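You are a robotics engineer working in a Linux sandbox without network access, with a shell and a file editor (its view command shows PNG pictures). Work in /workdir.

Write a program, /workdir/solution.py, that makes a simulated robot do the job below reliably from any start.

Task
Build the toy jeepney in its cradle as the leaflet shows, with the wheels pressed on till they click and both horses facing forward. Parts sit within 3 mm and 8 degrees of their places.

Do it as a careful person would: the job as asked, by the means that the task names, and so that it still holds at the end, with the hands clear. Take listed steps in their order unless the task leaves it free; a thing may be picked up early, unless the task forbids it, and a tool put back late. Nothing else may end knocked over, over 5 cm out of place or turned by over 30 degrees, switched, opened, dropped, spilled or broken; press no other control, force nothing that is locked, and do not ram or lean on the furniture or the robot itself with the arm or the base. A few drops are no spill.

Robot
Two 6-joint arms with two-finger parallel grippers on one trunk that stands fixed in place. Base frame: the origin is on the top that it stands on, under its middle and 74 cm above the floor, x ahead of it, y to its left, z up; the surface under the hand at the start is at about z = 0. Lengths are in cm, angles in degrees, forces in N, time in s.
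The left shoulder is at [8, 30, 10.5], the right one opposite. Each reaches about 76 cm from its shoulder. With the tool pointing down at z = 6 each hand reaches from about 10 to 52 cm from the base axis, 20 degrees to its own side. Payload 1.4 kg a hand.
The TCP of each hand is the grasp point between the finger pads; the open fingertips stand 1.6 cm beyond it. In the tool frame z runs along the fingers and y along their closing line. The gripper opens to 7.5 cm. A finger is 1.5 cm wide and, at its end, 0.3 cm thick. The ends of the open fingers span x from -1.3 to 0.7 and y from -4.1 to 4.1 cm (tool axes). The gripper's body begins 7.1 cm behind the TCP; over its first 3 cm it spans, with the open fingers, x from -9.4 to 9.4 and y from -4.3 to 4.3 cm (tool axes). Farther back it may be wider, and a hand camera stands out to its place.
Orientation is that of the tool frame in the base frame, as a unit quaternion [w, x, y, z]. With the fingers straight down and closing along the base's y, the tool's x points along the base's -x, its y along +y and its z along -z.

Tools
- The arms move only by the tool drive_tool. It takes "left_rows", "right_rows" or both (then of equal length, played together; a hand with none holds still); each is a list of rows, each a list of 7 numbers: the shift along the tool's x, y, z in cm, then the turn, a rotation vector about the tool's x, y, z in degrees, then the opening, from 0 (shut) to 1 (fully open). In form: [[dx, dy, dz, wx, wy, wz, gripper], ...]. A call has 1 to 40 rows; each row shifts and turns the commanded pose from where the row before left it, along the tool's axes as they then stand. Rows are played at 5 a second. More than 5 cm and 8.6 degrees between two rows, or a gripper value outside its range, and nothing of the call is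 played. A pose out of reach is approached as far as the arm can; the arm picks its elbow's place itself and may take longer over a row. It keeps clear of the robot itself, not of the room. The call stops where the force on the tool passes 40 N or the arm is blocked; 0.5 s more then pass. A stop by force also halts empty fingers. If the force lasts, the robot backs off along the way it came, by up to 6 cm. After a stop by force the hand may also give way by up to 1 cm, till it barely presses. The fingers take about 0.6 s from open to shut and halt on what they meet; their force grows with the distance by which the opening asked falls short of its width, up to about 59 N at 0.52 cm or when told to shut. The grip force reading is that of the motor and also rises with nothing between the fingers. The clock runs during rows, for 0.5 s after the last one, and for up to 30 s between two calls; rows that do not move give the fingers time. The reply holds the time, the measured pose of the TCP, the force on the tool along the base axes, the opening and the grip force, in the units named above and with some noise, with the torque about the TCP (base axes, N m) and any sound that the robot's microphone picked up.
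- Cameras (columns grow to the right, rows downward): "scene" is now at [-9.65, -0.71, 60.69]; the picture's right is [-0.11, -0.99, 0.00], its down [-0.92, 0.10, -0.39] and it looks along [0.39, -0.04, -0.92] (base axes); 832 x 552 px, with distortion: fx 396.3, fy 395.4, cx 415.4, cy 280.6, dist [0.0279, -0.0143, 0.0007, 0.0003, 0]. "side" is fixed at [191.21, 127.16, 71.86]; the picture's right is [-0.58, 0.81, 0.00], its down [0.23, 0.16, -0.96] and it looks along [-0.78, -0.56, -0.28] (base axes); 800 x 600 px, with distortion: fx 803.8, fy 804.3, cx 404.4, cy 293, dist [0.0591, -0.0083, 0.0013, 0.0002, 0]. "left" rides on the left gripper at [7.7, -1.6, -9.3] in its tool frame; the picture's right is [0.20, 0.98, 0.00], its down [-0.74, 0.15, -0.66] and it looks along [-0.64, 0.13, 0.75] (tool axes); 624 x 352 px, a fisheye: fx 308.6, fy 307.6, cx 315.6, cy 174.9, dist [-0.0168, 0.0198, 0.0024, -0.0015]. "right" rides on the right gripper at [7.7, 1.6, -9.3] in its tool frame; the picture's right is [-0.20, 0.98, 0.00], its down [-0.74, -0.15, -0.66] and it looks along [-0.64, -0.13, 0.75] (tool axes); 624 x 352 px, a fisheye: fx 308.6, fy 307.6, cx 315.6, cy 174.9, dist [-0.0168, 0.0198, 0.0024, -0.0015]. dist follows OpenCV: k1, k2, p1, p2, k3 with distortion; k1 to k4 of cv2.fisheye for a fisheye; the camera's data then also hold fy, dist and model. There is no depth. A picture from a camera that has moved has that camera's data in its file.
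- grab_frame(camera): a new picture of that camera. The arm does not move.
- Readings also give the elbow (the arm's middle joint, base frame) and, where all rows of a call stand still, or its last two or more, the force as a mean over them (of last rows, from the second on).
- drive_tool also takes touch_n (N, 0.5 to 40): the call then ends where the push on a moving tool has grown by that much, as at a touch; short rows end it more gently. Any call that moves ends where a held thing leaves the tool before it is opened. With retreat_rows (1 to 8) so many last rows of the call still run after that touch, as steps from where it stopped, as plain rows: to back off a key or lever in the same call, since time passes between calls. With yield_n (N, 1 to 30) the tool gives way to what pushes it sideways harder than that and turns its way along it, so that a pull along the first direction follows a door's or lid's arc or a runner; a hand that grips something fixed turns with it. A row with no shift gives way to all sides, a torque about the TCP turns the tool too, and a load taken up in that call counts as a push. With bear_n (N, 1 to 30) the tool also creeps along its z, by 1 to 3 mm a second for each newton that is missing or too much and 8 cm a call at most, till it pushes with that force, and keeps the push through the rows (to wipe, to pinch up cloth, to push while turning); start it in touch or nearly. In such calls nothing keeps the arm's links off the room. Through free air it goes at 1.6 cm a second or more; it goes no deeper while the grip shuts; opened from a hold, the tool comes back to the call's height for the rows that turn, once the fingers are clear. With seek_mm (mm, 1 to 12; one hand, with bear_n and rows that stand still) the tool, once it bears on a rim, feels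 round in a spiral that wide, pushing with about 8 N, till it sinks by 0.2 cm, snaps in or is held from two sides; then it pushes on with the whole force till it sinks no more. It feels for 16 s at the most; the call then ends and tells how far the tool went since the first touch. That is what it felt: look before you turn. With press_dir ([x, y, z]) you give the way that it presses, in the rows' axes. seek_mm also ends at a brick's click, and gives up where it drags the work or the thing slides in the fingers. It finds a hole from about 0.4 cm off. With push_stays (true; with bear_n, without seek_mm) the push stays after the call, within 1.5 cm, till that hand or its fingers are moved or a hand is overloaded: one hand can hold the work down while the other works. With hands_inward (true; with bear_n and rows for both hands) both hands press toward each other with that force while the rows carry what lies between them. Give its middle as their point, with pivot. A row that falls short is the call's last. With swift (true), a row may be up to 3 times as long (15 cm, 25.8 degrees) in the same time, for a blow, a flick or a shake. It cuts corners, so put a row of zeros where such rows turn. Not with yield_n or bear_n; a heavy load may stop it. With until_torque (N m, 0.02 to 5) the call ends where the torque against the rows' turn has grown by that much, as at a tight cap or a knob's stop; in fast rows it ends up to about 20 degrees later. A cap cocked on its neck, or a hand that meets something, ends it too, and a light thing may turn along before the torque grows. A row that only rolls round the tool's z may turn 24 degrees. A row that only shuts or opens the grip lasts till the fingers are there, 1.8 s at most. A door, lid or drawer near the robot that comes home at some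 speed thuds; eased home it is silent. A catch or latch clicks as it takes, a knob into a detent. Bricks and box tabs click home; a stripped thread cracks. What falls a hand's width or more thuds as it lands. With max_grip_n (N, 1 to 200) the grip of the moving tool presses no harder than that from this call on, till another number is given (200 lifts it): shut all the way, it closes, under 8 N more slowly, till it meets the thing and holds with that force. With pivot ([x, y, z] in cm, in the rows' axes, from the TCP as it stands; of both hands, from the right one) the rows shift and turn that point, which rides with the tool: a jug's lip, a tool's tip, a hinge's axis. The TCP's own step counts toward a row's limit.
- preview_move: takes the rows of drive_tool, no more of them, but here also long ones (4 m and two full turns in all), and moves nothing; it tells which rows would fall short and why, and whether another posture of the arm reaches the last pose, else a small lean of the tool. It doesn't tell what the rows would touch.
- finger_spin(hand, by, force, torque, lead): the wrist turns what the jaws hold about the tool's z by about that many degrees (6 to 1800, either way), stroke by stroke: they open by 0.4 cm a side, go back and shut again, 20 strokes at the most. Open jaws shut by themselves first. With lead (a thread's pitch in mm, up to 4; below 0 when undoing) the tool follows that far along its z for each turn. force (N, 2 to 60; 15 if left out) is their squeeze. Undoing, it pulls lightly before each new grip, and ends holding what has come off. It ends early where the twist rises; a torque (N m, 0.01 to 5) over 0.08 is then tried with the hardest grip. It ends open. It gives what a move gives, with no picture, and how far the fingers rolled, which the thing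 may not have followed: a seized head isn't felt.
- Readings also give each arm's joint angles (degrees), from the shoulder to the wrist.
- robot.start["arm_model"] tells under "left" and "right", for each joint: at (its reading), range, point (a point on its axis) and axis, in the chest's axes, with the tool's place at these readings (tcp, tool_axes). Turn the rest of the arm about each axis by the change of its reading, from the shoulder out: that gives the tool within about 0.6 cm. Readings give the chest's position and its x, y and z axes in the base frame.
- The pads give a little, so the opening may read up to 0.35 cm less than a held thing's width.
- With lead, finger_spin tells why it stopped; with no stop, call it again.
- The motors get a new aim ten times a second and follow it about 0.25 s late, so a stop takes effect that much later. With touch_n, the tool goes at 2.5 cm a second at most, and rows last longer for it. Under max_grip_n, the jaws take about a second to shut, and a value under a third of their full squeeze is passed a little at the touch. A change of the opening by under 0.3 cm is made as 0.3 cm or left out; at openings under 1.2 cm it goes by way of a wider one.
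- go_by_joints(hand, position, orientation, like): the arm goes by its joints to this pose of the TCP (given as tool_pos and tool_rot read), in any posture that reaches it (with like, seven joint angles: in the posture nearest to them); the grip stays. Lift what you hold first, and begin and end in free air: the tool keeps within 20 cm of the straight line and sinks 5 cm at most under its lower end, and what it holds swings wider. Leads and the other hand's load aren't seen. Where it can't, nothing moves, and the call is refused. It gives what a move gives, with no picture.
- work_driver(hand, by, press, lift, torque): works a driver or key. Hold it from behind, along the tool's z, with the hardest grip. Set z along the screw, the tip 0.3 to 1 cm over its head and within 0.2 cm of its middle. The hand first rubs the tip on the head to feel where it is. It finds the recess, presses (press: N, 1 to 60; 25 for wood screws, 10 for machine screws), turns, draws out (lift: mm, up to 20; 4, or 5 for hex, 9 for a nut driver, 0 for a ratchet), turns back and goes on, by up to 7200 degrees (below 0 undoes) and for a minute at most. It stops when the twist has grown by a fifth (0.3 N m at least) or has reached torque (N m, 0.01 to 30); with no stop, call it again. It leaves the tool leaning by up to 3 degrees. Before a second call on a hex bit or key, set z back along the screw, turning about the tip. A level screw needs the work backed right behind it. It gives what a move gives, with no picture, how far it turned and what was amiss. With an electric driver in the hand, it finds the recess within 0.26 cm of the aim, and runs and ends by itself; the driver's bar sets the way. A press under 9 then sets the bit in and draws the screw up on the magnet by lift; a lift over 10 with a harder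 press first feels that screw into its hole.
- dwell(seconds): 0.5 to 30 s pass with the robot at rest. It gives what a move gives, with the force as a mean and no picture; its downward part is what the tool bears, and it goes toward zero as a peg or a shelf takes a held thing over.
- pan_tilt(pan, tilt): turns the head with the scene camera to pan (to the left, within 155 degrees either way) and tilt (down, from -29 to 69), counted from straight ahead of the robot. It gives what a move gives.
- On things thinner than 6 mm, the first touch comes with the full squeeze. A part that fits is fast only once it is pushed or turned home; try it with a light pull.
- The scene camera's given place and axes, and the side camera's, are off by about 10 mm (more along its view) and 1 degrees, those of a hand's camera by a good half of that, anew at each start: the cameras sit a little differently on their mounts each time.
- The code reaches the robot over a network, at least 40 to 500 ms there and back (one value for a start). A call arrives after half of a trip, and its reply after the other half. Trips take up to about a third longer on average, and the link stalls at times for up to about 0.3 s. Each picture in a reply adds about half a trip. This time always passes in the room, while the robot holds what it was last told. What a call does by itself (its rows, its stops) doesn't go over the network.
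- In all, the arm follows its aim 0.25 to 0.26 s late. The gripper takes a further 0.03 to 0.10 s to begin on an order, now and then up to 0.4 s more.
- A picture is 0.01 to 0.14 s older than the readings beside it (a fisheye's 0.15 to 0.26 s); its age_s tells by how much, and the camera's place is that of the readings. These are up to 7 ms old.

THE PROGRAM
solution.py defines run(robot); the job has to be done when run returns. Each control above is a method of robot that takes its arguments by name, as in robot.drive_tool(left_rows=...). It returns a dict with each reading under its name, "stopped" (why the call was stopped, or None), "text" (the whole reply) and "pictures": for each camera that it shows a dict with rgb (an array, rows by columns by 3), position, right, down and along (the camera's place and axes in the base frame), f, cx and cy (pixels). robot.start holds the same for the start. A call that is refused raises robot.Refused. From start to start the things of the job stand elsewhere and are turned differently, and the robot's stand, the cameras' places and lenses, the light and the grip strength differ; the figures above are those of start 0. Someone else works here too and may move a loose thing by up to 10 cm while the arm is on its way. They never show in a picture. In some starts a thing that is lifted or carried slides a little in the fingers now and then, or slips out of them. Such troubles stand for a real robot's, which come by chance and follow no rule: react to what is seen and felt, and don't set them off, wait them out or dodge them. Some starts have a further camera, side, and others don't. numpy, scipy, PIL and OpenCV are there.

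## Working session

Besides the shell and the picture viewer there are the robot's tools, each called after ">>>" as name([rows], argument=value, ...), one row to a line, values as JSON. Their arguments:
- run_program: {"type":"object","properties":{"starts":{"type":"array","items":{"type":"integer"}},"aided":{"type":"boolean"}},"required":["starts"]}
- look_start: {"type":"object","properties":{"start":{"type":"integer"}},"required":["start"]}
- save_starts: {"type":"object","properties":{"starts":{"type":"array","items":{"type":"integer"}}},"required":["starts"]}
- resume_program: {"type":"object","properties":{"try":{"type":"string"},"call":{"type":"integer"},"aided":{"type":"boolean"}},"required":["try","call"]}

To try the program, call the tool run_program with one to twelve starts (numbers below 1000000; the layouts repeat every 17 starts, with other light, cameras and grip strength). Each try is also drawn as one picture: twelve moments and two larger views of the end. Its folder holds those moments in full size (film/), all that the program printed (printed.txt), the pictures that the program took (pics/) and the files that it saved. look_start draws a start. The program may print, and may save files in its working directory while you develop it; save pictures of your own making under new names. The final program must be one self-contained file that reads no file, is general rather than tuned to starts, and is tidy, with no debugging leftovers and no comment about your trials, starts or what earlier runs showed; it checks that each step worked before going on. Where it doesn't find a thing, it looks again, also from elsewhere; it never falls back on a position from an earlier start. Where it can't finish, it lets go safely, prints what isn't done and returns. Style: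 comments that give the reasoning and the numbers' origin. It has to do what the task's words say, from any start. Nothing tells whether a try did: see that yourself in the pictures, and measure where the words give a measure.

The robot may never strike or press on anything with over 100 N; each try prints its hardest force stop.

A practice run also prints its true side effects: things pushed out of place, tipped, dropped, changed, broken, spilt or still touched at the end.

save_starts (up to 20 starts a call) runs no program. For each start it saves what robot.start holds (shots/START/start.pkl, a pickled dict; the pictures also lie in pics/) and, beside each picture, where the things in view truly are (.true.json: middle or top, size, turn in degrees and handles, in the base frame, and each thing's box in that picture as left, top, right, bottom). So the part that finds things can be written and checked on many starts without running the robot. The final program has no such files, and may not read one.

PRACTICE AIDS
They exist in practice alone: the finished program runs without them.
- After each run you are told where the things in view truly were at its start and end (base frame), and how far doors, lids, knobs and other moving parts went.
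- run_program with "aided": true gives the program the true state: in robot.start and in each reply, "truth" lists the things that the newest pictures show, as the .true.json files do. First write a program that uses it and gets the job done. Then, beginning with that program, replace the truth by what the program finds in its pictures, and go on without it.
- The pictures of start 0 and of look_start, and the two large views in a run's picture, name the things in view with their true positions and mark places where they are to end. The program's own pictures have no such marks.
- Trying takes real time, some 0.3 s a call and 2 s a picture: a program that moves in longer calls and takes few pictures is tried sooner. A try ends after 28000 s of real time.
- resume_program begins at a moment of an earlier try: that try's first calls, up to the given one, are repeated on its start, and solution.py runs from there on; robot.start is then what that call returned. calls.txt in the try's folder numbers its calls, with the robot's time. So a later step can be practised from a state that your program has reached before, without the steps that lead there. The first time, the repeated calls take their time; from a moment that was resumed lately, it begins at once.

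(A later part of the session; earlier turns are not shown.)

```bash
cd /workdir; cat src/e_belief.py src/f_world.py
```

```text
# ----------------------------------------------------------------------------------------------
# Belief. One Kalman filter holds the arms' errors and the poses of all things. So every picture
# also calibrates the arm, and the doubt about "this part, seen from that slot" is always known.
# ----------------------------------------------------------------------------------------------
def spread(cm, degrees):
    return np.r_[np.broadcast_to(cm, 3), np.broadcast_to(degrees, 3) * DEG]


class Belief:
    SIZE = 200

    def __init__(self):
        self.cov, self.members, self.used = np.zeros((self.SIZE, self.SIZE)), [], 0

    def enrol(self, member, count):
        self.members.append(member)
        self.used += count
        return slice(self.used - count, self.used)

    def rewrite(self, slot, rows, noise):
        """The errors in `slot` become `rows` times the present errors, plus fresh noise."""
        self.cov[slot] = rows @ self.cov
        self.cov[:, slot] = self.cov @ rows.T
        self.cov[slot, slot] += noise

    def between(self, a, b):
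        """The pose of b in the frame of a, and how it depends on the errors."""
        (A, by_a), (B, by_b) = a.locate(), b.locate()
        T = inv(A) @ B
        return T, by_b - adjoint(inv(T)) @ by_a

    def doubt(self, rows):
        return rows @ self.cov @ rows.T

    def learn(self, rows, cov, step, info):
        """Takes in a fit that began with covariance `cov`, made `step` and brought `info`."""
        gain = self.cov @ rows.T
        change = gain @ np.linalg.solve(cov, step)
        self.cov -= gain @ np.linalg.solve(np.eye(len(step)) + info @ cov, info) @ gain.T
        self.cov = (self.cov + self.cov.T) / 2
        for member in self.members:
            member.nudge(change[member.slot])


class Thing:
    """A body whose pose is reckoned in its holder's frame: table (None), hand or other thing."""

    def __init__(self, belief, kind):
        self.belief, self.kind, self.shape = belief, kind, SHAPES.get(kind)
        self.slot = belief.enrol(self, 6)
        self.holder, self.local, self.last_place = None, None, None

    @property
    def known(self):
        return self.local is not None and (not isinstance(self.holder, Thing) or self.holder.known)

    @property
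    def pose(self):
        return self.local if self.holder is None else self.holder.pose @ self.local

    def locate(self):
        T, rows = (np.eye(4), np.zeros((6, Belief.SIZE))) if self.holder is None else self.holder.locate()
        rows = adjoint(inv(self.local)) @ rows
        rows[:, self.slot] += np.eye(6)
        return T @ self.local, rows

    def nudge(self, step):
        if self.local is not None:
            self.local = self.local @ twist(step)

    def noise(self, sigma):
        """The covariance, in its own axes, for these deviations along its holder's axes.
        A thing in a hand turns about the pads."""
        turn = adjoint(inv(self.local) @ shift(PAD if isinstance(self.holder, Hand) else self.local[:3, 3]))
        return turn @ np.diag(sigma ** 2) @ turn.T

    def put(self, holder, local, sigma):
        """Forgets what was known and starts afresh."""
        self.holder, self.local = holder, local
        self.belief.rewrite(self.slot, np.zeros((6, Belief.SIZE)), self.noise(sigma))

    def hand_to(self, holder, sigma):
        """Changes the holder; the thing stays where it is, within `sigma`."""
        self.local, rows = self.locate() if holder is None else self.belief.between(holder, self)
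        self.holder = holder
        self.belief.rewrite(self.slot, rows, self.noise(sigma))

    def gripped_by(self, hand, grip, sigma):
        """The pads centre the thing and turn it into line with them; the rest of its pose stays."""
        kept, (T, rows) = np.array([1, 0, 1, 0, 1, 0]), self.belief.between(hand, self)
        off = untwist(shift(-PAD) @ T @ grip @ shift(PAD))
        self.holder, self.local = hand, shift(PAD) @ twist(kept * off) @ shift(-PAD) @ inv(grip)
        rows = adjoint(inv(self.local) @ shift(PAD)) @ np.diag(kept) @ adjoint(shift(-PAD) @ T) @ rows
        self.belief.rewrite(self.slot, rows, self.noise(sigma))

    def lose(self):
        """It is no longer where it was; a search will begin there."""
        self.last_place, self.holder, self.local = self.pose[:3, 3], None, None

    def loosen(self, sigma):
        self.belief.cov[self.slot, self.slot] += self.noise(sigma)


class Hand:
    """Where the fingers truly are, given the joint readings. The errors are those of the joints'
    zeros, their sag under gravity, the arm's foot, and a rest that changes with the posture."""
    DRIFT = spread(0.08, 0.2)
    MASSES = np.array([1.3, 1.0, 0.7, 0.8]) * 0.098     # upper arm, forearm, wrist, hand; N m per cm

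    def __init__(self, belief, model):
        self.belief, self.links = belief, Linkage(model)
        self.slot = belief.enrol(self, 24)
        self.errors, self.q, self.width = np.zeros(24), None, None
        zero, sag = np.full(6, 2.0 * DEG), np.array([0, 0.1, 0.15, 0.6, 0.6, 0.6]) * DEG
        belief.cov[self.slot, self.slot] = np.diag(np.r_[zero, sag, spread(0.2, 0.3), self.DRIFT] ** 2)

    def nudge(self, step):
        self.errors += step

    def stand_at(self, q, width):
        if self.q is not None and q is not self.q:
            kept = 0.98 * np.exp(-np.linalg.norm(q - self.q) / 0.5)
            drift = slice(self.slot.stop - 6, self.slot.stop)
            self.errors[18:] *= kept
            self.belief.rewrite(drift, kept * np.eye(Belief.SIZE)[drift], np.diag(self.DRIFT ** 2) * (1 - kept ** 2))
        self.q, self.width = q, width

    def torques(self, q):
        T, joints, _ = self.links.forward(q + 1e-4 * np.eye(7, 6, -1))
        heights = np.c_[(joints[:, :2, 2] + joints[:, 1:3, 2]) / 2, joints[:, 3, 2], (T @ [1, 0, -9, 1])[:, 2]]
        return (heights[0] - heights[1:]) @ self.MASSES * 1e4

    def bias(self, q):
        return self.errors[:6] + self.errors[6:12] * self.torques(q)

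    def pose_at(self, q):
        return twist(self.errors[12:18]) @ self.links.forward(q + self.bias(q))[0][0] @ twist(self.errors[18:])

    def postures(self, T):
        """Joint readings and their room for many true tool poses; good to a few millimetres."""
        return self.links.inverse(inv(twist(self.errors[12:18])) @ T, self.bias(self.q))

    def posture(self, T):
        """The same for one pose, but exact."""
        q, T = self.q, inv(twist(self.errors[12:18])) @ T @ inv(twist(self.errors[18:]))
        for _ in range(3):
            (q,), (room,) = self.links.inverse(T, self.bias(q))
        return q, room

    @property
    def pose(self):
        return self.pose_at(self.q)

    @property
    def shape(self):
        return hand_shape(round(self.width, 2))

    def locate(self):
        T, by_joint = self.pose, self.links.jacobian(self.q + self.bias(self.q))
        rows = np.zeros((6, Belief.SIZE))
        rows[:, self.slot] = np.c_[by_joint, by_joint * self.torques(self.q), adjoint(inv(T)), np.eye(6)]
        return T, rows


# ----------------------------------------------------------------------------------------------
# The world: which things there are, finding them in pictures, and following them.
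# ----------------------------------------------------------------------------------------------
Shot = collections.namedtuple("Shot", "hand q width view")

KEY_COLOUR = {"leaflet": PAPER, "chassis": BLACK, "left board": WOOD, "right board": WOOD, "roof": BLUE,
              "bonnet": RED, "bench": GREEN, "sign": YELLOW, "wheel": BLACK, "panel": YELLOW, "windscreen": RED,
              "horse": CHROME}
LOOK_ALIKE_TURNED = ("bench", "sign", "panel", "windscreen")     # by half a turn about z
STAY_LEVEL = ("chassis", "left board", "right board")
ON_TABLE = spread((2, 2, 0.03), (0.2, 0.2, 12))
MODEL_ERROR = np.diag(spread(0.015, 0.1) ** 2)      # what no number of pictures averages out
SIZE_ERROR = 0.04       # cm; blur swells or shrinks an outline, which passes for a change of distance
NUDGED = [spread((0.25, 0.25, 0.1), (1, 1, 2)), spread((1, 1, 0.3), (3, 3, 10))]
SLID = [spread((0.3, 0.02, 0.3), (0.5, 6, 0.5)), spread((0.8, 0.05, 0.8), (2, 20, 2))]
GOOD_SCORE = 0.35
# Small plain boxes fit on scraps of other things, so they have to fit better to count as found.
SCORE_TO_FIND = collections.defaultdict(lambda: 0.42, sign=0.62, bench=0.5)


def quaternion_pose(reading, name):
    return pose(Rotation.from_quat(np.roll(reading[name + "_tool_rot"], -1)).as_matrix(), reading[name + "_tool_pos"])


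class World:
    def __init__(self, start):
        self.belief, self.things, self.hands = Belief(), [], {}
        for name in ("left", "right"):
            hand = self.hands[name] = Hand(self.belief, start["arm_model"][name])
            picture = start["pictures"][name]
            axes = Rotation.from_matrix(np.c_[picture["right"], picture["down"], picture["along"]]).as_matrix()
            hand.name, hand.lens = name, Lens(picture)
            hand.camera = Thing(self.belief, "camera")
            hand.camera.put(hand, inv(quaternion_pose(start, name)) @ pose(axes, picture["position"]), spread(0.5, 0.6))
        self.fixtures = [(POLE, np.eye(4))] + [(FOOT, shift(hand.links.foot)) for hand in self.hands.values()]

    def add(self, kind):
        self.things.append(Thing(self.belief, kind))
        return self.things[-1]

    def bodies(self, without=()):
        return self.fixtures + [(t.shape, t.pose) for t in self.things if t.known and t not in without]

    def on_table(self, places, margin):
        """The table surely spans the outline round all that stands on it."""
        corners = np.vstack([apply(T, shape.skin) for shape, T in self.bodies()])
        outline = cv2.convexHull(corners[corners[:, 2] < 1.5, :2].astype(np.float32))
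        return np.array([cv2.pointPolygonTest(outline, (float(x), float(y)), True) > margin for x, y, _ in places])

    def scene(self, hand, without=()):
        """All that the hand's camera may see, in its frame."""
        to_camera, mount = inv(hand.camera.pose), inv(hand.camera.local)
        own = [(SLIDES, mount)] + [(hand.shape, mount)] * (hand not in without)
        return own + [(shape, to_camera @ T) for shape, T in self.bodies(without)]

    def match(self, shot, thing, more_doubt=0):
        shot.hand.stand_at(shot.q, shot.width)
        T, rows = self.belief.between(shot.hand.camera, thing)
        cov = self.belief.doubt(rows) + MODEL_ERROR + more_doubt
        sight = (thing.shape.centre - inv(T)[:3, 3]) * SIZE_ERROR / thing.shape.radius
        cov[:3, :3] += np.outer(sight, sight)
        match = Match(shot.view, [(thing.shape, T)] + self.scene(shot.hand, [thing]), cov)
        match.rows, match.cov = rows, cov
        return match

    def track(self, shot, thing):
        """Corrects the belief by this picture. True if the thing is where it should be, False if
        it is not, None if the picture can't tell."""
        match = self.match(shot, thing)
        found = bool(match.score > GOOD_SCORE and match.surprise < 6)
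        trace("track", self, shot, thing, match, found)
        if found:
            self.belief.learn(match.rows, match.cov, match.step, match.info)
        return found if match.length else None

    def follow(self, shot, thing):
        """Tracks a thing that may have been nudged, or may have slid in the fingers."""
        match = self.match(shot, thing)
        if match.length and (match.score < 0.55 or match.surprise > 4):
            sigmas = SLID if isinstance(thing.holder, Hand) else NUDGED
            if thing.kind in STAY_LEVEL:
                sigmas = [sigma * (1, 1, 0, 0, 0, 1) for sigma in sigmas]
            score, k = max((self.match(shot, thing, thing.noise(sigma)).score, k) for k, sigma in enumerate(sigmas))
            if score > max(0.45, match.score + 0.1 * (match.surprise < 4)) - 0.02:
                thing.loosen(sigmas[k])
        return self.track(shot, thing)

    def track_in(self, shots, thing):
        """Tracks a thing through several pictures, the clearest first; counts those that show it."""
        def clearness(shot):
            shot.hand.stand_at(shot.q, shot.width)
            scene = [(thing.shape, inv(shot.hand.camera.pose) @ thing.pose)] + self.scene(shot.hand, [thing])
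            return Edges(shot.view, scene, 3, most=60).length
        return sum(bool(self.track(shot, thing)) for shot in sorted(shots, key=clearness, reverse=True)[:4])

    def blobs(self, shot, thing):
        """Patches of the thing's colour that nothing known accounts for: (merit, place on the table)."""
        hand, view, stride = shot.hand, shot.view, 2
        hand.stand_at(shot.q, shot.width)
        camera, classes = hand.camera.pose, view.classes[0][::stride, ::stride]
        colour = KEY_COLOUR[thing.kind]
        mask = classes[..., TABLE] < 100 if colour == CHROME else classes[..., colour] > 150
        if colour == YELLOW:
            mask &= classes[..., YELLOW] > classes[..., WOOD]
        pixels = np.c_[columns, rows] * stride
        rays = view.rays(pixels)
        down = -(rays @ camera[2, :3])
        distance = (camera[2, 3] - thing.shape.centre[2]) / np.maximum(down, 1e-3)
        places = apply(camera, rays * distance[:, None])
        keep = np.flatnonzero(view.shows(pixels) & (np.linalg.norm(places[:, :2] - (25, 20), axis=1) < 85))
        expected = cast(self.scene(hand, [thing]), rays[keep])[2]
        keep = keep[(expected == TABLE) | ((expected == WOOD) & (colour not in (WOOD, CHROME)))]
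        mask = np.zeros(mask.shape, np.uint8)
        mask[rows[keep], columns[keep]] = 1
        labels = cv2.connectedComponents(cv2.dilate(mask, np.ones((3, 3))))[1][rows[keep], columns[keep]]
        sides = np.sort(thing.shape.hi.max(0) - thing.shape.lo.min(0))
        for label in np.flatnonzero(np.bincount(labels) > 5):
            i = keep[labels == label]
            share = (distance[i] ** 2).sum() * (stride / view.focal[0]) ** 2 / (sides[1] * sides[2])
            if 0.08 < share < 2.5:
                yield np.sqrt(len(i)) * min(share, 0.8, 0.8 / share), np.median(places[i, :2], axis=0)

    def fit_at(self, shot, thing, shape, place, rests):
        """The best match for a thing that lies near `place` in one of these ways, turned anyhow."""
        shot.hand.stand_at(shot.q, shot.width)
        others, rng, tries = self.scene(shot.hand, [thing]), np.random.default_rng(0), []
        (camera, by_camera), loose = shot.hand.camera.locate(), max(0.8, shape.radius / 5)
        for rest in rests:
            half_turn = thing.kind in LOOK_ALIKE_TURNED and rest[2, 2] > 0.9
            for yaw in np.arange(0, 180 if half_turn else 360, 30) * DEG:
                T = flat(*place, yaw) @ rest
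                own = adjoint(pose(T[:3, :3].T))
                cov = own @ np.diag(spread((loose, loose, 0.1), (1, 1, 12)) ** 2) @ own.T
                cov += self.belief.doubt(adjoint(inv(T) @ camera) @ by_camera)
                step, merit, _ = rough_step(shot.view, [(shape, inv(camera) @ T)] + others, cov, rng)
                tries.append((merit, inv(camera) @ T @ twist(step), cov, rest))
        matches = []
        for _, T, cov, rest in sorted(tries, key=lambda t: -t[0])[:4]:
            match = Match(shot.view, [(shape, T)] + others, cov / 3)
            T = camera @ match.pose @ inv(rest)
            eye, middle = camera[:3, 3], camera[:3] @ match.pose @ [*shape.centre, 1]
            middle = eye + (middle - eye) * (eye[2] - apply(rest, shape.centre)[2]) / (eye[2] - middle[2])
            match.shot, match.lying = shot, flat(*middle[:2], yaw_of(T)) @ rest
            matches.append(match)
        return max(matches, key=lambda match: match.evidence)

    def find(self, thing, shots, rests, shape=None, where=None):
        """Searches the pictures for a thing that lies on the table, at places that `where` allows.
        Gives the score of the find, or 0."""
        thing.holder, thing.local = None, None
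        blobs = [(merit, k, place) for k, shot in enumerate(shots) for merit, place in self.blobs(shot, thing)
                 if where is None or where(place)]
        matches = []
        for _, k, place in sorted(blobs, key=lambda blob: -blob[0])[:8]:
            matches.append(self.fit_at(shots[k], thing, shape or thing.shape, place, rests))
            trace("fit", self, shots[k], thing, matches[-1], place)
            if sum(match.score > 0.5 for match in matches) > 1:
                break
        matches = [match for match in matches if match.score > SCORE_TO_FIND[thing.kind] and match.evidence > 1]
        best = max(matches, key=lambda match: match.evidence, default=None)
        if best is None:
            return 0
        thing.put(None, best.lying, ON_TABLE)
        best.shot.hand.stand_at(best.shot.q, best.shot.width)
        T, rows = self.belief.between(best.shot.hand.camera, thing)
        cov, info = self.belief.doubt(rows) + MODEL_ERROR, best.info / 4
        step = np.linalg.solve(np.linalg.inv(cov) + info, info @ untwist(inv(T) @ best.pose))
        self.belief.learn(rows, cov, step, info)
        return best.score
```

```bash
cd /workdir; cat src/g_plan.py src/h_arm.py
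```

```text
# ----------------------------------------------------------------------------------------------
# Room to move. The arm is a set of balls, and paths are sought among postures that keep clear.
# ----------------------------------------------------------------------------------------------
FAR = 4.0                           # clearances beyond this are of no interest
FOLDS = np.array([(0, 85, 78), (-20, 90, 80), (-37, 104, 82)]) * DEG     # shoulder, elbow, pitch; the hand is high
RANDOM = np.random.default_rng(0)
# The leaflet stands at the table's back edge; the wall rises there.
WALL_BEHIND = Shape([box(11, 60, -150, 150, 0, 100, ANY)])


@functools.lru_cache(maxsize=64)
def hand_balls(width, camera_side):
    """Rows of (x, y, z, radius) in the tool frame. The farther from the tips, the more to spare."""
    balls = []
    for z in (1.45, 1.05, 0.6, 0.1, -0.5, -1.2, -2.0, -3.0, -4.1, -5.4):
        back, inner, outer = (np.interp(-z, (-1.6, 6.0), v) for v in ((-0.8, -9.8), (0, 0.2), (0.29, 2.4)))
        r = (outer - inner) / 2
        balls += [(x, s * (width / 2 + inner + r), z, r + 0.04 * (1.45 - z)) for s in SIDES
                  for x in np.linspace(back + 1.8 * r, 0.54 - r, 3 if z > -2.5 else 4)]
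    slides = max(4.3, width / 2 + 2.6) - 1.2
    balls += [(x, y, -7.2, 1.7) for x in (-8.6, -5.9, -3.2, -0.5) for y in np.linspace(-slides, slides, 4)]
    balls += [(x, y, -8.6, 1.8) for x in (-8.1, -0.5) for y in (-3.1, 0, 3.1)]
    balls += [(-4.4, 0, z, 3.6) for z in (-11, -14, -17, -20)]
    balls += [(x, camera_side * (x + 1.5) / 5.8, -12.1 + 0.23 * x, 1.0) for x in (0.5, 2.3, 4.1, 5.9)]
    return np.array(balls + [(8.4, camera_side * 1.7, -10.2, 1.7)])


def arm_balls(hand, q, width, load=None):
    """Centres (postures x balls x 3) and radii of the whole arm; `load` is points in the tool frame."""
    T, joints, swing_axis = hand.links.forward(q + hand.bias(hand.q))
    balls = hand_balls(round(width, 1), np.sign(hand.camera.local[1, 3]))
    if load is not None:
        balls = np.vstack([balls, np.c_[load, np.zeros(len(load))]])
    centres = [balls[:, :3] @ T[:, :3, :3].transpose(0, 2, 1) + T[:, None, :3, 3],
               joints[:, 3:] + np.array([4, 7.5])[:, None] * swing_axis[:, None]]
    for link, shares in enumerate([(0.6, 0.8, 1), (0.2, 0.4, 0.6, 0.8, 1)]):
        centres.append(joints[:, link, None] + np.array(shares)[:, None] * np.diff(joints, axis=1)[:, link, None])
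    return apply(twist(hand.errors[12:18]), np.concatenate(centres, 1)), np.r_[balls[:, 3], 3.8, 3.8, [5.0] * 8]


def gaps(P, radii, bodies):
    """How far balls stay from the bodies."""
    gap = np.full(len(P), FAR)
    lo, hi = P.min(0) - FAR - radii.max(), P.max(0) + FAR + radii.max()
    for shape, T in bodies:
        centre = apply(T, shape.centre)
        if (centre + shape.radius < lo).any() or (centre - shape.radius > hi).any():
            continue
        local = apply(inv(T), P)
        outside = np.abs(local - shape.centre) - (shape.hi.max(0) - shape.centre)
        near = np.flatnonzero(np.maximum(np.maximum(outside[:, 0], outside[:, 1]), outside[:, 2]) - radii < gap)
        for part in np.array_split(near, len(near) // 4000 + 1):
            gap[part] = np.minimum(gap[part], shape.distance(local[part]) - radii[part])
    return gap


class Space:
    """Where one arm may go at this opening, with the thing that it holds, among the other things."""

    def __init__(self, world, hand, width, without=(), other_parked=False):
        held = [thing for thing in world.things if thing.known and thing.holder is hand and thing not in without]
        self.hand, self.width = hand, width
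        self.load = apply(held[0].local, held[0].shape.skin) if held else None
        self.bodies = world.bodies([*without, *held])
        self.bodies += [(WALL_BEHIND, t.pose) for t in world.things if t.known and t.kind == "leaflet"]
        other = next(h for h in world.hands.values() if h is not hand)
        centres, radii = arm_balls(other, (other.parking if other_parked else other.q)[None], OPEN)
        self.other = cKDTree(centres[0, radii > 0.9])

    def clearance(self, q):
        centres, radii = arm_balls(self.hand, np.atleast_2d(q), self.width, self.load)
        gap = gaps(centres.reshape(-1, 3), np.tile(radii, len(centres)), self.bodies).reshape(len(centres), -1)
        big = radii > 0.9
        to_other = self.other.query(centres[:, big], distance_upper_bound=15)[0] - radii[big] - 5
        return np.c_[gap, to_other, centres[..., 2] - radii].min(1)

    def postures_near(self, poses):
        """Postures for the poses; a joint that would pass its limit stays short of it."""
        links = self.hand.links
        return np.clip(self.hand.postures(np.array(poses))[0], links.low + 0.04, links.high - 0.04)

    def exits(self, q):
        """Postures through which to leave q: raised, drawn back along the fingers, or folded up."""
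        T = self.hand.pose_at(q)
        inward = unit((self.hand.links.foot - T[:3, 3]) * (1, 1, 0))
        poses = [shift(up * UP + back * inward) @ T for up in (2.5, 6, 11) for back in (0, up / 2)]
        poses += [T @ shift(0, 0, -back) for back in (4, 9)]
        return [*self.postures_near(poses), *(np.r_[q[0], fold, 0, q[5]] for fold in FOLDS)]

    def side_exits(self, q):
        """More of them: raised to any side, or folded up with the hand rolled."""
        sides = [(np.cos(a), np.sin(a), 2) for a in np.arange(0, 360, 60) * DEG]
        poses = [shift(np.multiply(side, far)) @ self.hand.pose_at(q) for side in sides for far in (1.2, 3.5)]
        return [*self.postures_near(poses), *(np.r_[q[0], fold, 0, roll * DEG] for fold in FOLDS for roll in (-90, 0, 90))]

    def route(self, start, goal, margin):
        """Postures close together from start to goal, and their clearances; None if there is no way.
        Near either end, the margin shrinks to what that end has."""
        ends = np.array([start, goal])
        at_ends, places = self.clearance(ends), self.hand.links.forward(ends)[0][:, :3, 3]

        @functools.lru_cache(maxsize=None)
        def leg(i, j):
            q = np.linspace(nodes[i], nodes[j], int(cost[i, j] / 1.5) + 2)
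            away = np.linalg.norm(self.hand.links.forward(q)[0][:, None, :3, 3] - places, axis=2)
            need = np.minimum(margin, (at_ends - 0.1 + 0.2 * away).min(1))
            if self.hand.links.room(q).min() < min(0, self.hand.links.room(ends).min()) - 0.01:
                return None
            if (self.clearance(q[::4]) < need[::4]).any():
                return None
            clear = self.clearance(q)
            return (q, clear) if (clear >= need).all() else None

        nodes = ends
        for exits in (self.exits, self.side_exits, lambda q: np.repeat(self.exits(q), 3, 0) + RANDOM.normal(0, 0.3, (33, 6))):
            more = np.vstack([exits(q) for q in ends])
            more = more[(self.hand.links.room(more) > 0.02) & (self.clearance(more) > min(margin, at_ends.min() - 0.1))]
            nodes = np.vstack([nodes, more])
            leg.cache_clear()
            cost = np.linalg.norm((nodes[:, None] - nodes) * (45, 45, 35, 25, 20, 15), axis=2) + 2
            while True:
                total, before = dijkstra(cost, indices=1, return_predecessors=True)
                if np.isinf(total[0]):
                    break
                i, legs = 0, []
                while i != 1 and leg(i, before[i]):
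                    legs.append(leg(i, before[i]))
                    i = before[i]
                if i == 1:
                    return [np.concatenate(part) for part in zip(*legs)]
                cost[i, before[i]] = cost[before[i], i] = np.inf
        return None


# ----------------------------------------------------------------------------------------------
# Driving an arm.
# ----------------------------------------------------------------------------------------------
STAND_OFF = 4.5     # cm along the fingers from which a grip is begun, and to which the hand leaves


class Setback(Exception):
    """A step did not work out; the caller looks again and makes a new plan."""


def between_poses(A, B, cm, degrees):
    """Poses from A (left out) to B in a straight line, in steps no greater than these."""
    step = untwist(inv(A) @ B)
    count = int(max(np.linalg.norm(step[:3]) / cm, np.linalg.norm(step[3:]) / (degrees * DEG))) + 1
    return [A @ twist(step * (k + 1) / count) for k in range(count)]


class Arm:
    """Rows move the commanded pose, which is not read back: it is reckoned here."""
    GIVE = np.array([0.2, 0.2, 0.2, 3.0, 3.0, 3.0]) * DEG / 100     # how the joints yield, per N cm

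    def __init__(self, robot, world, hand):
        self.robot, self.world, self.hand, self.name = robot, world, hand, hand.name
        self.clicks = 0
        self.read(robot.start)
        self.command, self.opening, self.held_width = self.reading, OPEN, 0

    def read(self, reply):
        self.reply, self.reading = reply, quaternion_pose(reply, self.name)
        self.q, self.width = self.hand.links.inverse(self.reading)[0][0], reply[self.name + "_width"]
        self.clicks += "heard: snap" in reply["text"]
        self.to_present()

    def to_present(self):
        self.hand.stand_at(self.q, self.width)

    @property
    def load(self):
        return next((thing for thing in self.world.things if thing.known and thing.holder is self.hand), None)

    def play(self, poses, **options):
        """One row for each pose (of the readings), and a row at rest. Tells why it stopped, if so."""
        path = [self.command]
        for T in [*poses, None]:
            path += between_poses(path[-1], path[-1] if T is None else T, 4.95, 8.5)
        steps = [untwist(inv(A) @ B) for A, B in zip(path, path[1:])]
        rows = [[*map(float, np.r_[step[:3], step[3:] / DEG]), float(self.opening / OPEN)] for step in steps]
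        for k in range(0, len(rows), 40):
            self.read(self.robot.drive_tool(**{self.name + "_rows": rows[k:k + 40]}, **options))
            stopped = self.reply["stopped"]
            self.command = self.reading if stopped else path[min(k + 40, len(rows))]
            trace("play", self, rows[k:k + 40], options)
            if self.load and self.width < self.held_width / 2:
                self.load.lose()
                raise Setback("a part slipped out of the fingers")
            if stopped:
                return stopped
        return None

    def open_to(self, width):
        self.opening = min(width, OPEN)
        self.play([self.command])

    def line_to(self, T, pace, start=None):
        """Commands that lead straight to a true pose at `pace` cm a row. They keep the present
        lead over the reading, which makes up for the joints' sag."""
        q, room = self.hand.posture(T)
        if room < -2 * DEG:
            raise Setback("out of reach")
        goal = self.hand.links.forward(q)[0][0] @ inv(self.reading) @ self.command
        return between_poses(self.command if start is None else start, goal, pace, 4 * pace)

    def glide(self, T, pace=1.0):
        return self.play(self.line_to(T, pace))

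    def stood_off(self, T):
        """The pose drawn back along the fingers, as far as the joints allow."""
        poses = [T @ shift(0, 0, -share * STAND_OFF) for share in (1, 0.75, 0.5)]
        return next((X for X in poses if self.hand.posture(X)[1] > 0.5 * DEG), poses[-1])

    def let_go(self, width):
        """Opens and draws back. A row that only opens lasts till the fingers are open."""
        self.opening = min(width, OPEN)
        self.play([self.command, *self.line_to(self.stood_off(self.hand.pose), 0.8)])

    def miss(self, T):
        """How far (cm) the fingers are from a true pose; a turn counts at 5 cm of lever."""
        step = untwist(inv(self.hand.pose) @ T)
        return np.linalg.norm(step[:3]) + 5 * np.linalg.norm(step[3:])

    def settle(self, T, within=0.08):
        """Friction leaves the arm up to 2 mm short; a second or third go makes that up."""
        for _ in range(3):
            if self.miss(T) > within and self.glide(T):
                raise Setback("the arm was stopped")

    def leading(self, command, force, step=np.zeros(6)):
        """The command, changed so that the pads push harder by `force` (N, base axes) and the tool
        makes a small `step`. The wrist yields by some 10 degrees under 25 N: it has to lead by that."""
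        links, force = self.hand.links, self.reading[:3, :3].T @ force
        by_joint = links.jacobian(self.q)
        lead = np.linalg.solve(by_joint, step) + self.GIVE * (by_joint.T @ np.r_[force, np.cross(PAD, force)])
        return links.forward(links.inverse(command)[0][0] + lead)[0][0]

    def lean(self, newtons, way, unloaded):
        """Pushes with this force along `way`, and brings the tool back to the line and the attitude
        of the reading `unloaded`. One call gets most of the way there."""
        gone = (apply(self.reading, PAD) - apply(unloaded, PAD)) @ way
        more = (newtons + way @ self.reply[self.name + "_ft_force"]) * way
        goal = self.leading(self.command, more, untwist(inv(self.reading) @ shift(gone * way) @ unloaded))
        return self.play(between_poses(self.command, goal, 0.7, 2.5))

    def relax(self):
        """Takes the command's lead back, so that the tool no longer pushes."""
        self.play(between_poses(self.command, self.reading, 1.6, 5))

    def travel(self, goal, opening=None):
        """Goes to a posture by a free way, the slower the nearer it passes things."""
        widest = max(self.width, opening or 0)
        space = Space(self.world, self.hand, widest)
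        found = space.route(self.q, goal, 1.2) or space.route(self.q, goal, 0.4)
        if found is None:
            raise Setback("no free way")
        q, clear = found
        T = self.hand.links.forward(q)[0]
        lengths = np.linalg.norm(np.diff(T[:, :3, 3], axis=0), axis=1)
        angles = Rotation.from_matrix(T[:-1, :3, :3].transpose(0, 2, 1) @ T[1:, :3, :3]).magnitude()
        pace = np.clip(0.3 + 0.2 * np.minimum(clear[:-1], clear[1:]), 0.3, 1)
        rows = np.r_[0, np.cumsum(np.maximum(lengths / 4.6, angles / (7.8 * DEG)) / pace + 1e-6)]
        marks = np.linspace(0, rows[-1], int(rows[-1]) + 2)[1:]
        self.opening = self.opening if opening is None else min(opening, OPEN)
        if self.play(self.hand.links.forward(np.stack([np.interp(marks, rows, joint) for joint in q.T], 1))[0]):
            raise Setback("the arm was stopped")
        if np.linalg.norm(untwist(inv(self.reading) @ self.command) / spread(1.5, 3)) > 1:
            self.command = self.reading     # in free air the lead is small; so the reckoning was off

    def shoot(self):
        reply = self.robot.grab_frame(camera=self.name)
        self.clicks += "heard: snap" in reply["text"]
        return Shot(self.hand, self.q, self.width, View(reply["pictures"][self.name]))
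```

```bash
cd /workdir; cat src/i_grips.py src/j_planner.py
```

```text
# ----------------------------------------------------------------------------------------------
# Grips. A grip is the tool's pose in a part's frame. Grips that differ only by a turn under
# which the part looks the same form a family: any member may take it and any other set it down.
# ----------------------------------------------------------------------------------------------
def off_centre(spot, axis, by, cost):
    """Spots to either side, for a part that lies flat: the tips then stay above the table."""
    return [(np.add(spot, side * by * np.eye(3)[axis]), cost) for side in SIDES]


# Per kind: closing axis, width there, and pairs of (where the pads go, extra cost).
FACES = {
    "wheel": [(0, 4.36, [((0, 0.15, 0), 0), *off_centre((0, 0, 0), 1, 0.5, 1.0)])],
    "bench": [(1, 1.5, [((0, 0, 1.65), 0), ((-2.2, 0, 1.65), 0.5), ((-4.2, 0, 1.65), 1.5), ((-3.5, 0, 0.9), 2)]),
              (2, 2.12, off_centre((-3.5, 0, 1.06), 1, 0.3, 2))],
    "bonnet": [(1, 5.46, [((0, 0, 2.2), 0), ((-2, 0, 2.3), 0.7), ((2, 0, 2.3), 0.7)])],
    "roof": [(1, 3.86, [((1.3, 0, 2.15), 0), ((-1.2, 0, 2.15), 0.3)])],
    "panel": [(1, 0.66, [((x, 0, 5.0), (x / 5) ** 2) for x in (0, -3.6, 3.6, -6.6, 6.6)]),
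              (2, 6.17, off_centre((-4.5, 0, 3.08), 1, 0.55, 3) + off_centre((4.5, 0, 3.08), 1, 0.55, 3))],
    "windscreen": [(0, 0.66, [((0, y, 5.0), abs(y) / 4) for y in (0, -2.3, 2.3)]),
                   (1, 6.06, [((0, 0, 4.6), 0.8), *off_centre((0, 0, 3.2), 0, 0.55, 3)])],
    "sign": [(0, 0.66, [((0, 0, 1.7), 0)]), (1, 5.12, [((0, 0, 1.7), 0.8), *off_centre((0, 0, 1.6), 0, 0.55, 3)])],
    "horse": [(1, 0.58, [((-0.05, 0, 1.95), 0), ((-0.9, 0, 2.6), 1.0)]),
              (0, 3.05, [((-0.14, 0, 1.9), 4)]), (0, 2.47, off_centre((0.18, 0, 1.8), 1, 0.5, 4))],
}
SPARE_TO_TAKE, SPARE_TO_LEAVE = 1.2, 0.7    # cm that the fingers open beyond the part's width
LIFT = 1.5 * UP     # frees a part from any slot or peg, with 0.7 cm to spare

# A place for a part: its pose in a holder's frame (None: the table), and the shift that frees it.
Seat = collections.namedtuple("Seat", "holder local way_out")


def seat_pose(seat):
    return seat.local if seat.holder is None else seat.holder.pose @ seat.local


def way_out_of(seat):
    return seat.way_out if seat.holder is None else seat.holder.pose[:3, :3] @ seat.way_out


def same_looking_turns(kind):
    if kind == "wheel":
        return np.array([pose(rot([0, a, 0])) for a in np.arange(0, 360, 15) * DEG])
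    return np.array([np.eye(4)] + [flat(0, 0, np.pi)] * (kind in ("bench", "sign")))


@functools.lru_cache(maxsize=None)
def grips_on(kind):
    """Rows of (pose, width, extra cost), for every tilt at which the hand keeps clear of the part."""
    rows = []
    for (axis, width, spots), sign in itertools.product(FACES[kind], SIDES):
        closing, fingers = sign * np.eye(3)[axis], np.eye(3)[axis - 1]
        balls = hand_balls(round(min(width + 0.6, OPEN), 1), 0)
        for (spot, cost), tilt in itertools.product(spots, np.arange(0, 360, 10) * DEG):
            T = pose(np.c_[np.cross(closing, fingers), closing, fingers] @ rot([0, tilt, 0]), spot) @ shift(-PAD)
            if (SHAPES[kind].distance(apply(T, balls[:, :3])) > balls[:, 3] - 0.05).all():
                rows.append((T, width, cost))
    return rows


class Grips:
    """All grips on a part, family after family; if it is in a hand, that grip comes first."""

    def __init__(self, part):
        rows = [(inv(part.local), part.holder.width, 0)] if isinstance(part.holder, Hand) else []
        poses, widths, costs = map(np.array, zip(*rows, *grips_on(part.kind)))
        turns = same_looking_turns(part.kind)
        self.size, self.pose = len(turns), (turns @ poses[:, None]).reshape(-1, 4, 4)
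        self.width, self.cost = np.repeat(widths, self.size), np.repeat(costs, self.size)

    def best_in_family(self, costs):
        """For each grip (last axis), the least cost among the members of its family."""
        return np.repeat(costs.reshape(*costs.shape[:-1], -1, self.size).min(-1), self.size, axis=-1)


def about_pad(degrees):
    return shift(PAD) @ pose(rot(np.array(degrees) * DEG)) @ shift(-PAD)


def pose_costs(space, X, openings, way_out):
    """The cost (inf: impossible) of working at tool poses X: the hand has to come and go along its
    fingers at that opening, and to make the shift `way_out`. Upright and roomy is cheap."""
    cost, openings = np.full(len(X), np.inf), np.minimum(np.broadcast_to(openings, len(X)), OPEN)
    hand, possible = space.hand, X[:, 2, 2] < -0.3
    for space.width in np.unique(openings[possible]):
        i = np.flatnonzero(possible & (openings == space.width))
        clear, room = np.full(len(X), FAR), np.full(len(X), np.inf)
        for back, out in ((0, 0), (STAND_OFF / 2, 0), (0, 1), (STAND_OFF, 0)):
            q, to_limits = hand.postures(shift(out * way_out) @ X[i] @ shift(0, 0, -back))
            room[i] = np.minimum(room[i], to_limits)
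            if back < STAND_OFF:        # at a pinch, half the stand-off will do
                i, q = i[to_limits > 1 * DEG], q[to_limits > 1 * DEG]
            if len(i):
                clear[i] = np.minimum(clear[i], space.clearance(q))
            i = i[clear[i] > 0]
        cost[i] = 2 * (np.arccos(np.clip(-X[i, 2, 2], -1, 1)) ** 2 + ramp(room[i], 12 * DEG, 0) ** 2 +
                       ramp(clear[i], 0.6, 0) ** 2)
    return cost


# ----------------------------------------------------------------------------------------------
# Planning the next move of a part: straight to its seat, or by way of one or two stops, where
# it gets another grip or another hand. Costs are in about the risk of a tilt of 40 degrees.
# ----------------------------------------------------------------------------------------------
Move = collections.namedtuple("Move", "cost part hand grip width skew seat")

# Beyond the reach of a square grip, the fingers may close askew (degrees about the tool's x and z):
# a free part then turns into line with the pads. A slot allows little of that.
SKEWS = sorted(((abs(x) * 1.5 + abs(z)) / 5, (x, 0, z))
               for x in (0, -8, 8, -16, 16) for z in (0, -10, 10, -20, 20, -35, 35))
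SKEW_IN_SLOT, STOP_COST = 4.5, 5
# How a part may be stood on the table (rotation vector, degrees), and the cost of its tipping over.
STANDS = collections.defaultdict(lambda: [((0, 0, 0), 0)], {
    "wheel": [((90, 0, 0), 0)], "bench": [((0, 0, 0), 0), ((0, 90, 0), 3)], "panel": [((0, 0, 0), 4)],
    "windscreen": [((0, 0, 0), 4)], "horse": [((0, 0, 0), 3)]})


class Planner:
    def __init__(self, world, part, without=(), keep_off=()):
        """`without` are things taken to be gone; stops are to be far from the places `keep_off`."""
        self.world, self.part, self.without, self.keep_off = world, part, [part, *without], keep_off
        self.grips, self.hands = Grips(part), list(world.hands.values())
        self.spaces = [Space(world, hand, OPEN, self.without, other_parked=True) for hand in self.hands]
        self.take, self.skew = map(np.array, zip(*map(self.takes, self.spaces)))

    def costs(self, space, T, spare=SPARE_TO_TAKE, way_out=LIFT):
        return pose_costs(space, T @ self.grips.pose, self.grips.width + spare, way_out)

    def takes(self, space):
        """For each grip, the cost of taking the part where it is, and the skew that this needs."""
        grips, part = self.grips, self.part
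        cost, skews = np.full(len(grips.cost), np.inf), np.zeros((len(grips.cost), 3))
        if isinstance(part.holder, Hand):
            cost[0] = 0 if part.holder is space.hand else np.inf
            return cost, skews
        for extra, skew in SKEWS[:1] if part.kind == "wheel" else SKEWS:
            if extra <= SKEW_IN_SLOT or part.holder is None:
                i = np.flatnonzero(cost > extra + grips.cost)
                new = extra + grips.cost[i] + pose_costs(space, part.pose @ grips.pose[i] @ about_pad(skew),
                                                         grips.width[i] + SPARE_TO_TAKE, LIFT)
                skews[i[new < cost[i]]], cost[i] = skew, np.minimum(cost[i], new)
        return cost, skews

    def leaves(self, seat):
        """For each hand and grip, the cost of setting the part into the seat."""
        strays = [(thing.shape, thing.pose) for thing in self.world.things
                  if thing.known and thing.holder is None and thing not in self.without and thing.kind in FACES]
        swept = np.vstack([apply(shift(out * way_out_of(seat)) @ seat_pose(seat), self.part.shape.skin) for out in (0, 0.7, 1.4)])
        if gaps(swept, np.zeros(len(swept)), strays).min() < 0.6:
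            return np.full(self.take.shape, np.inf)
        return self.grips.best_in_family(np.array([self.costs(space, seat_pose(seat), SPARE_TO_LEAVE, way_out_of(seat))
                                                   for space in self.spaces]))

    def best(self, total, seat):
        h, k = np.unravel_index(total.argmin(), total.shape)
        return Move(total[h, k], self.part, self.hands[h], self.grips.pose[k], self.grips.width[k],
                    about_pad(self.skew[h, k]), seat)

    def next_move(self, seat):
        leave = self.leaves(seat)
        direct = self.best(self.take + leave, seat)
        if direct.cost < STOP_COST + 2 or np.isinf(leave.min()):
            return direct
        return min(direct, self.to_stop(leave), key=lambda move: move.cost)

    def to_stop(self, leave=0):
        """The best move to a stop, if it costs `leave` to finish with each hand and grip. Stops on
        the table are first rated as if it were bare, and in full only once they seem best."""
        stops = self.slot_stops() + self.table_stops() if np.isfinite(self.take.min()) else []
        if not stops:
            return self.best(self.take + np.inf, None)
        stops, extra = [stop for stop, _ in stops], STOP_COST + np.array([cost for _, cost in stops])
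        bare = [Space(self.world, hand, OPEN, self.world.things, other_parked=True) for hand in self.hands]

        def rate(stop, spaces):
            return [self.costs(space, seat_pose(stop)) for space in spaces]
        exact = np.array([stop.holder is not None for stop in stops])
        work = np.array([rate(stop, self.spaces if full else bare) for stop, full in zip(stops, exact)], np.float32)
        while True:
            down, up = self.grips.best_in_family(work), work + self.grips.cost
            last = extra + (up + leave).min((1, 2))
            onward = np.minimum(last, extra + (up + (down + last[:, None, None]).min(0)).min((1, 2)))
            total = self.take + down + onward[:, None, None]
            k = total.min((1, 2)).argmin()
            if exact[k] or np.isinf(total[k].min()):
                return self.best(total[k], stops[k])
            work[k], exact[k] = rate(stops[k], self.spaces), True

    def wanted_free(self, place):
        return any(np.linalg.norm(place[:2] - spot[:2]) < 10 + self.part.shape.radius for spot in self.keep_off)

    def slot_stops(self):
        """Empty slots in the boards, either way round. A panel also stands on end in a windscreen's."""
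        kind, stops = self.part.kind, []
        for board in (thing for thing in self.world.things if thing.known and thing.kind.endswith("board")):
            others = [(thing.shape, thing.pose) for thing in self.world.things
                      if thing.known and thing not in (board, self.part)]
            for slot_kind, T, _ in board_slots(1 if board.kind == "left board" else -1):
                ways = [np.eye(4)] * (slot_kind == kind)
                if (slot_kind, kind) == ("windscreen", "panel"):
                    ways = [flat(0, 0, np.pi / 2) @ resting(kind, (0, turn, 0)) for turn in (-90, 90)]
                place = apply(board.pose @ T, [(0, 0, 0.5)])
                if gaps(place, np.zeros(1), others)[0] > 0.8 and not self.wanted_free(place[0]):
                    stops += [(Seat(board, T @ flat(0, 0, yaw) @ way, LIFT), 1) for way in ways for yaw in (0, np.pi)]
        return stops

    def table_stops(self):
        """Poses on bare table, in the best spots for each hand and for both together."""
        world, bodies, kind = self.world, self.world.bodies([self.part]), self.part.kind
        spots = np.array([(x, y, 1.0) for x in np.arange(-30, 70, 3) for y in np.arange(-50, 100, 3)])
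        spots = spots[world.on_table(spots, 3) & (gaps(spots, np.zeros(len(spots)), bodies) > 2.5)]
        spots = spots[[not self.wanted_free(spot) for spot in spots]]
        elbow_room = cKDTree(np.vstack([apply(T, shape.skin) for shape, T in bodies])).query(spots)[0]
        # A hand works best 25 to 42 cm from its foot, and in front of the head's pole.
        awkward = np.array([np.maximum(np.abs(np.linalg.norm(spots - hand.links.foot, axis=1) - 33.5) - 8.5, 0)
                            for hand in self.hands]) + np.maximum(5 - spots[:, 0], 0)
        chosen = []
        for weights, count in (((0.5, 0), 5), ((0.5, 0.5), 3)):
            merit = np.minimum(elbow_room, 12) - weights @ awkward
            for _ in range(min(count, len(spots))):
                chosen.append(merit.argmax())
                merit[np.linalg.norm(spots - spots[chosen[-1]], axis=1) < 5] -= 3
        skin, yaws = self.part.shape.skin[::3], np.arange(0, 360, 360 if kind == "wheel" else 24) * DEG
        poses = [(flat(*spots[k, :2], yaw) @ resting(kind, turn), cost)
                 for k in set(chosen) for yaw in yaws for turn, cost in STANDS[kind]]
        return [(Seat(None, T, LIFT), cost) for T, cost in poses if gaps(apply(T, skin), np.zeros(len(skin)), bodies).min() > 2]


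# ----------------------------------------------------------------------------------------------
# A part beyond the reach of any grip is drawn nearer with the fingertips on its top. With the
# hand rolled on its side and nearly level, they reach 7 cm farther than a grip does.
# ----------------------------------------------------------------------------------------------
def plan_drag(world, hand, part):
    """The tool's pose in the part's frame and the shift to make, or None."""
    shape, T, others = part.shape, part.pose, world.bodies([part])
    space, inward = Space(world, hand, 0, [part], other_parked=True), unit((hand.links.foot - T[:3, 3]) * (1, 1, 0))
    # Spots on its top that are level for 0.5 cm all round.
    ring = np.array([(0, 0, 0), (0.5, 0, 0), (-0.5, 0, 0), (0, 0.5, 0), (0, -0.5, 0)])
    spots = []
    for x, y in itertools.product(np.arange(-4, 4.1), repeat=2):
        over = apply(T, shape.centre) + rot([0, 0, yaw_of(T)]) @ (x, y, 20)
        depths = [shape.cast(apply(inv(T), over + step), -T[2:3, :3])[0][0] for step in ring]
        if max(depths) < 20 and np.ptp(depths) < 0.1:
            spots.append(over - depths[0] * UP)
    # A narrow part would tip over if it were pulled more than 30 degrees off its length.
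    pulls = [rot([0, 0, turn]) @ inward * cm for turn in np.arange(-60, 61, 10) * DEG for cm in (5, 8, 11)]
    pulls = [pull for pull in pulls if part.kind != "bench" or abs(unit(pull) @ T[:3, 0]) > np.cos(30 * DEG)]
    skin = apply(T, shape.skin[::2])
    pulls = [pull for pull in pulls if gaps(np.vstack([skin + pull * share for share in (0.3, 0.6, 1)]),
                                            np.zeros(3 * len(skin)), others).min() > 0.7]
    options, tips = [], np.array([(x, y, 1.6) for x in (-0.68, 0.54) for y in (-0.29, 0.29)])
    for spot, tilt, roll in itertools.product(sorted(spots, key=lambda spot: -spot @ inward)[:4], range(30, 70, 5), range(-90, 91, 30)):
        slew = np.arctan2(*(spot - hand.links.foot)[1::-1])
        X = hand.links.forward([slew, 0, np.pi / 2, (90 - tilt) * DEG, 0, roll * DEG])[0][0]
        lowest = tips @ X[2, :3] < (tips @ X[2, :3]).min() + 0.1
        X[:3, 3] = spot - X[:3, :3] @ tips[lowest].mean(0)
        balls = hand_balls(0, 0)
        if (shape.distance(apply(inv(T) @ shift(0.3 * UP) @ X, balls[:, :3])) < balls[:, 3]).any():
            continue
        for pull in sorted(pulls, key=lambda pull: -pull @ inward):
            q, room = hand.postures(np.array([shift(pull * share + up * UP) @ X for share, up in ((0, 2.5), (0, 0), (0.5, 0), (1, 0))]))
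            if room.min() < 2 * DEG:
                break
            if space.clearance(q).min() > 0.4:
                options.append((tilt / 20 - pull @ inward + 2 * ramp(room.min(), 8 * DEG, 0), inv(T) @ X, pull))
                break
    return min(options, key=lambda option: option[0])[1:] if options else None
```

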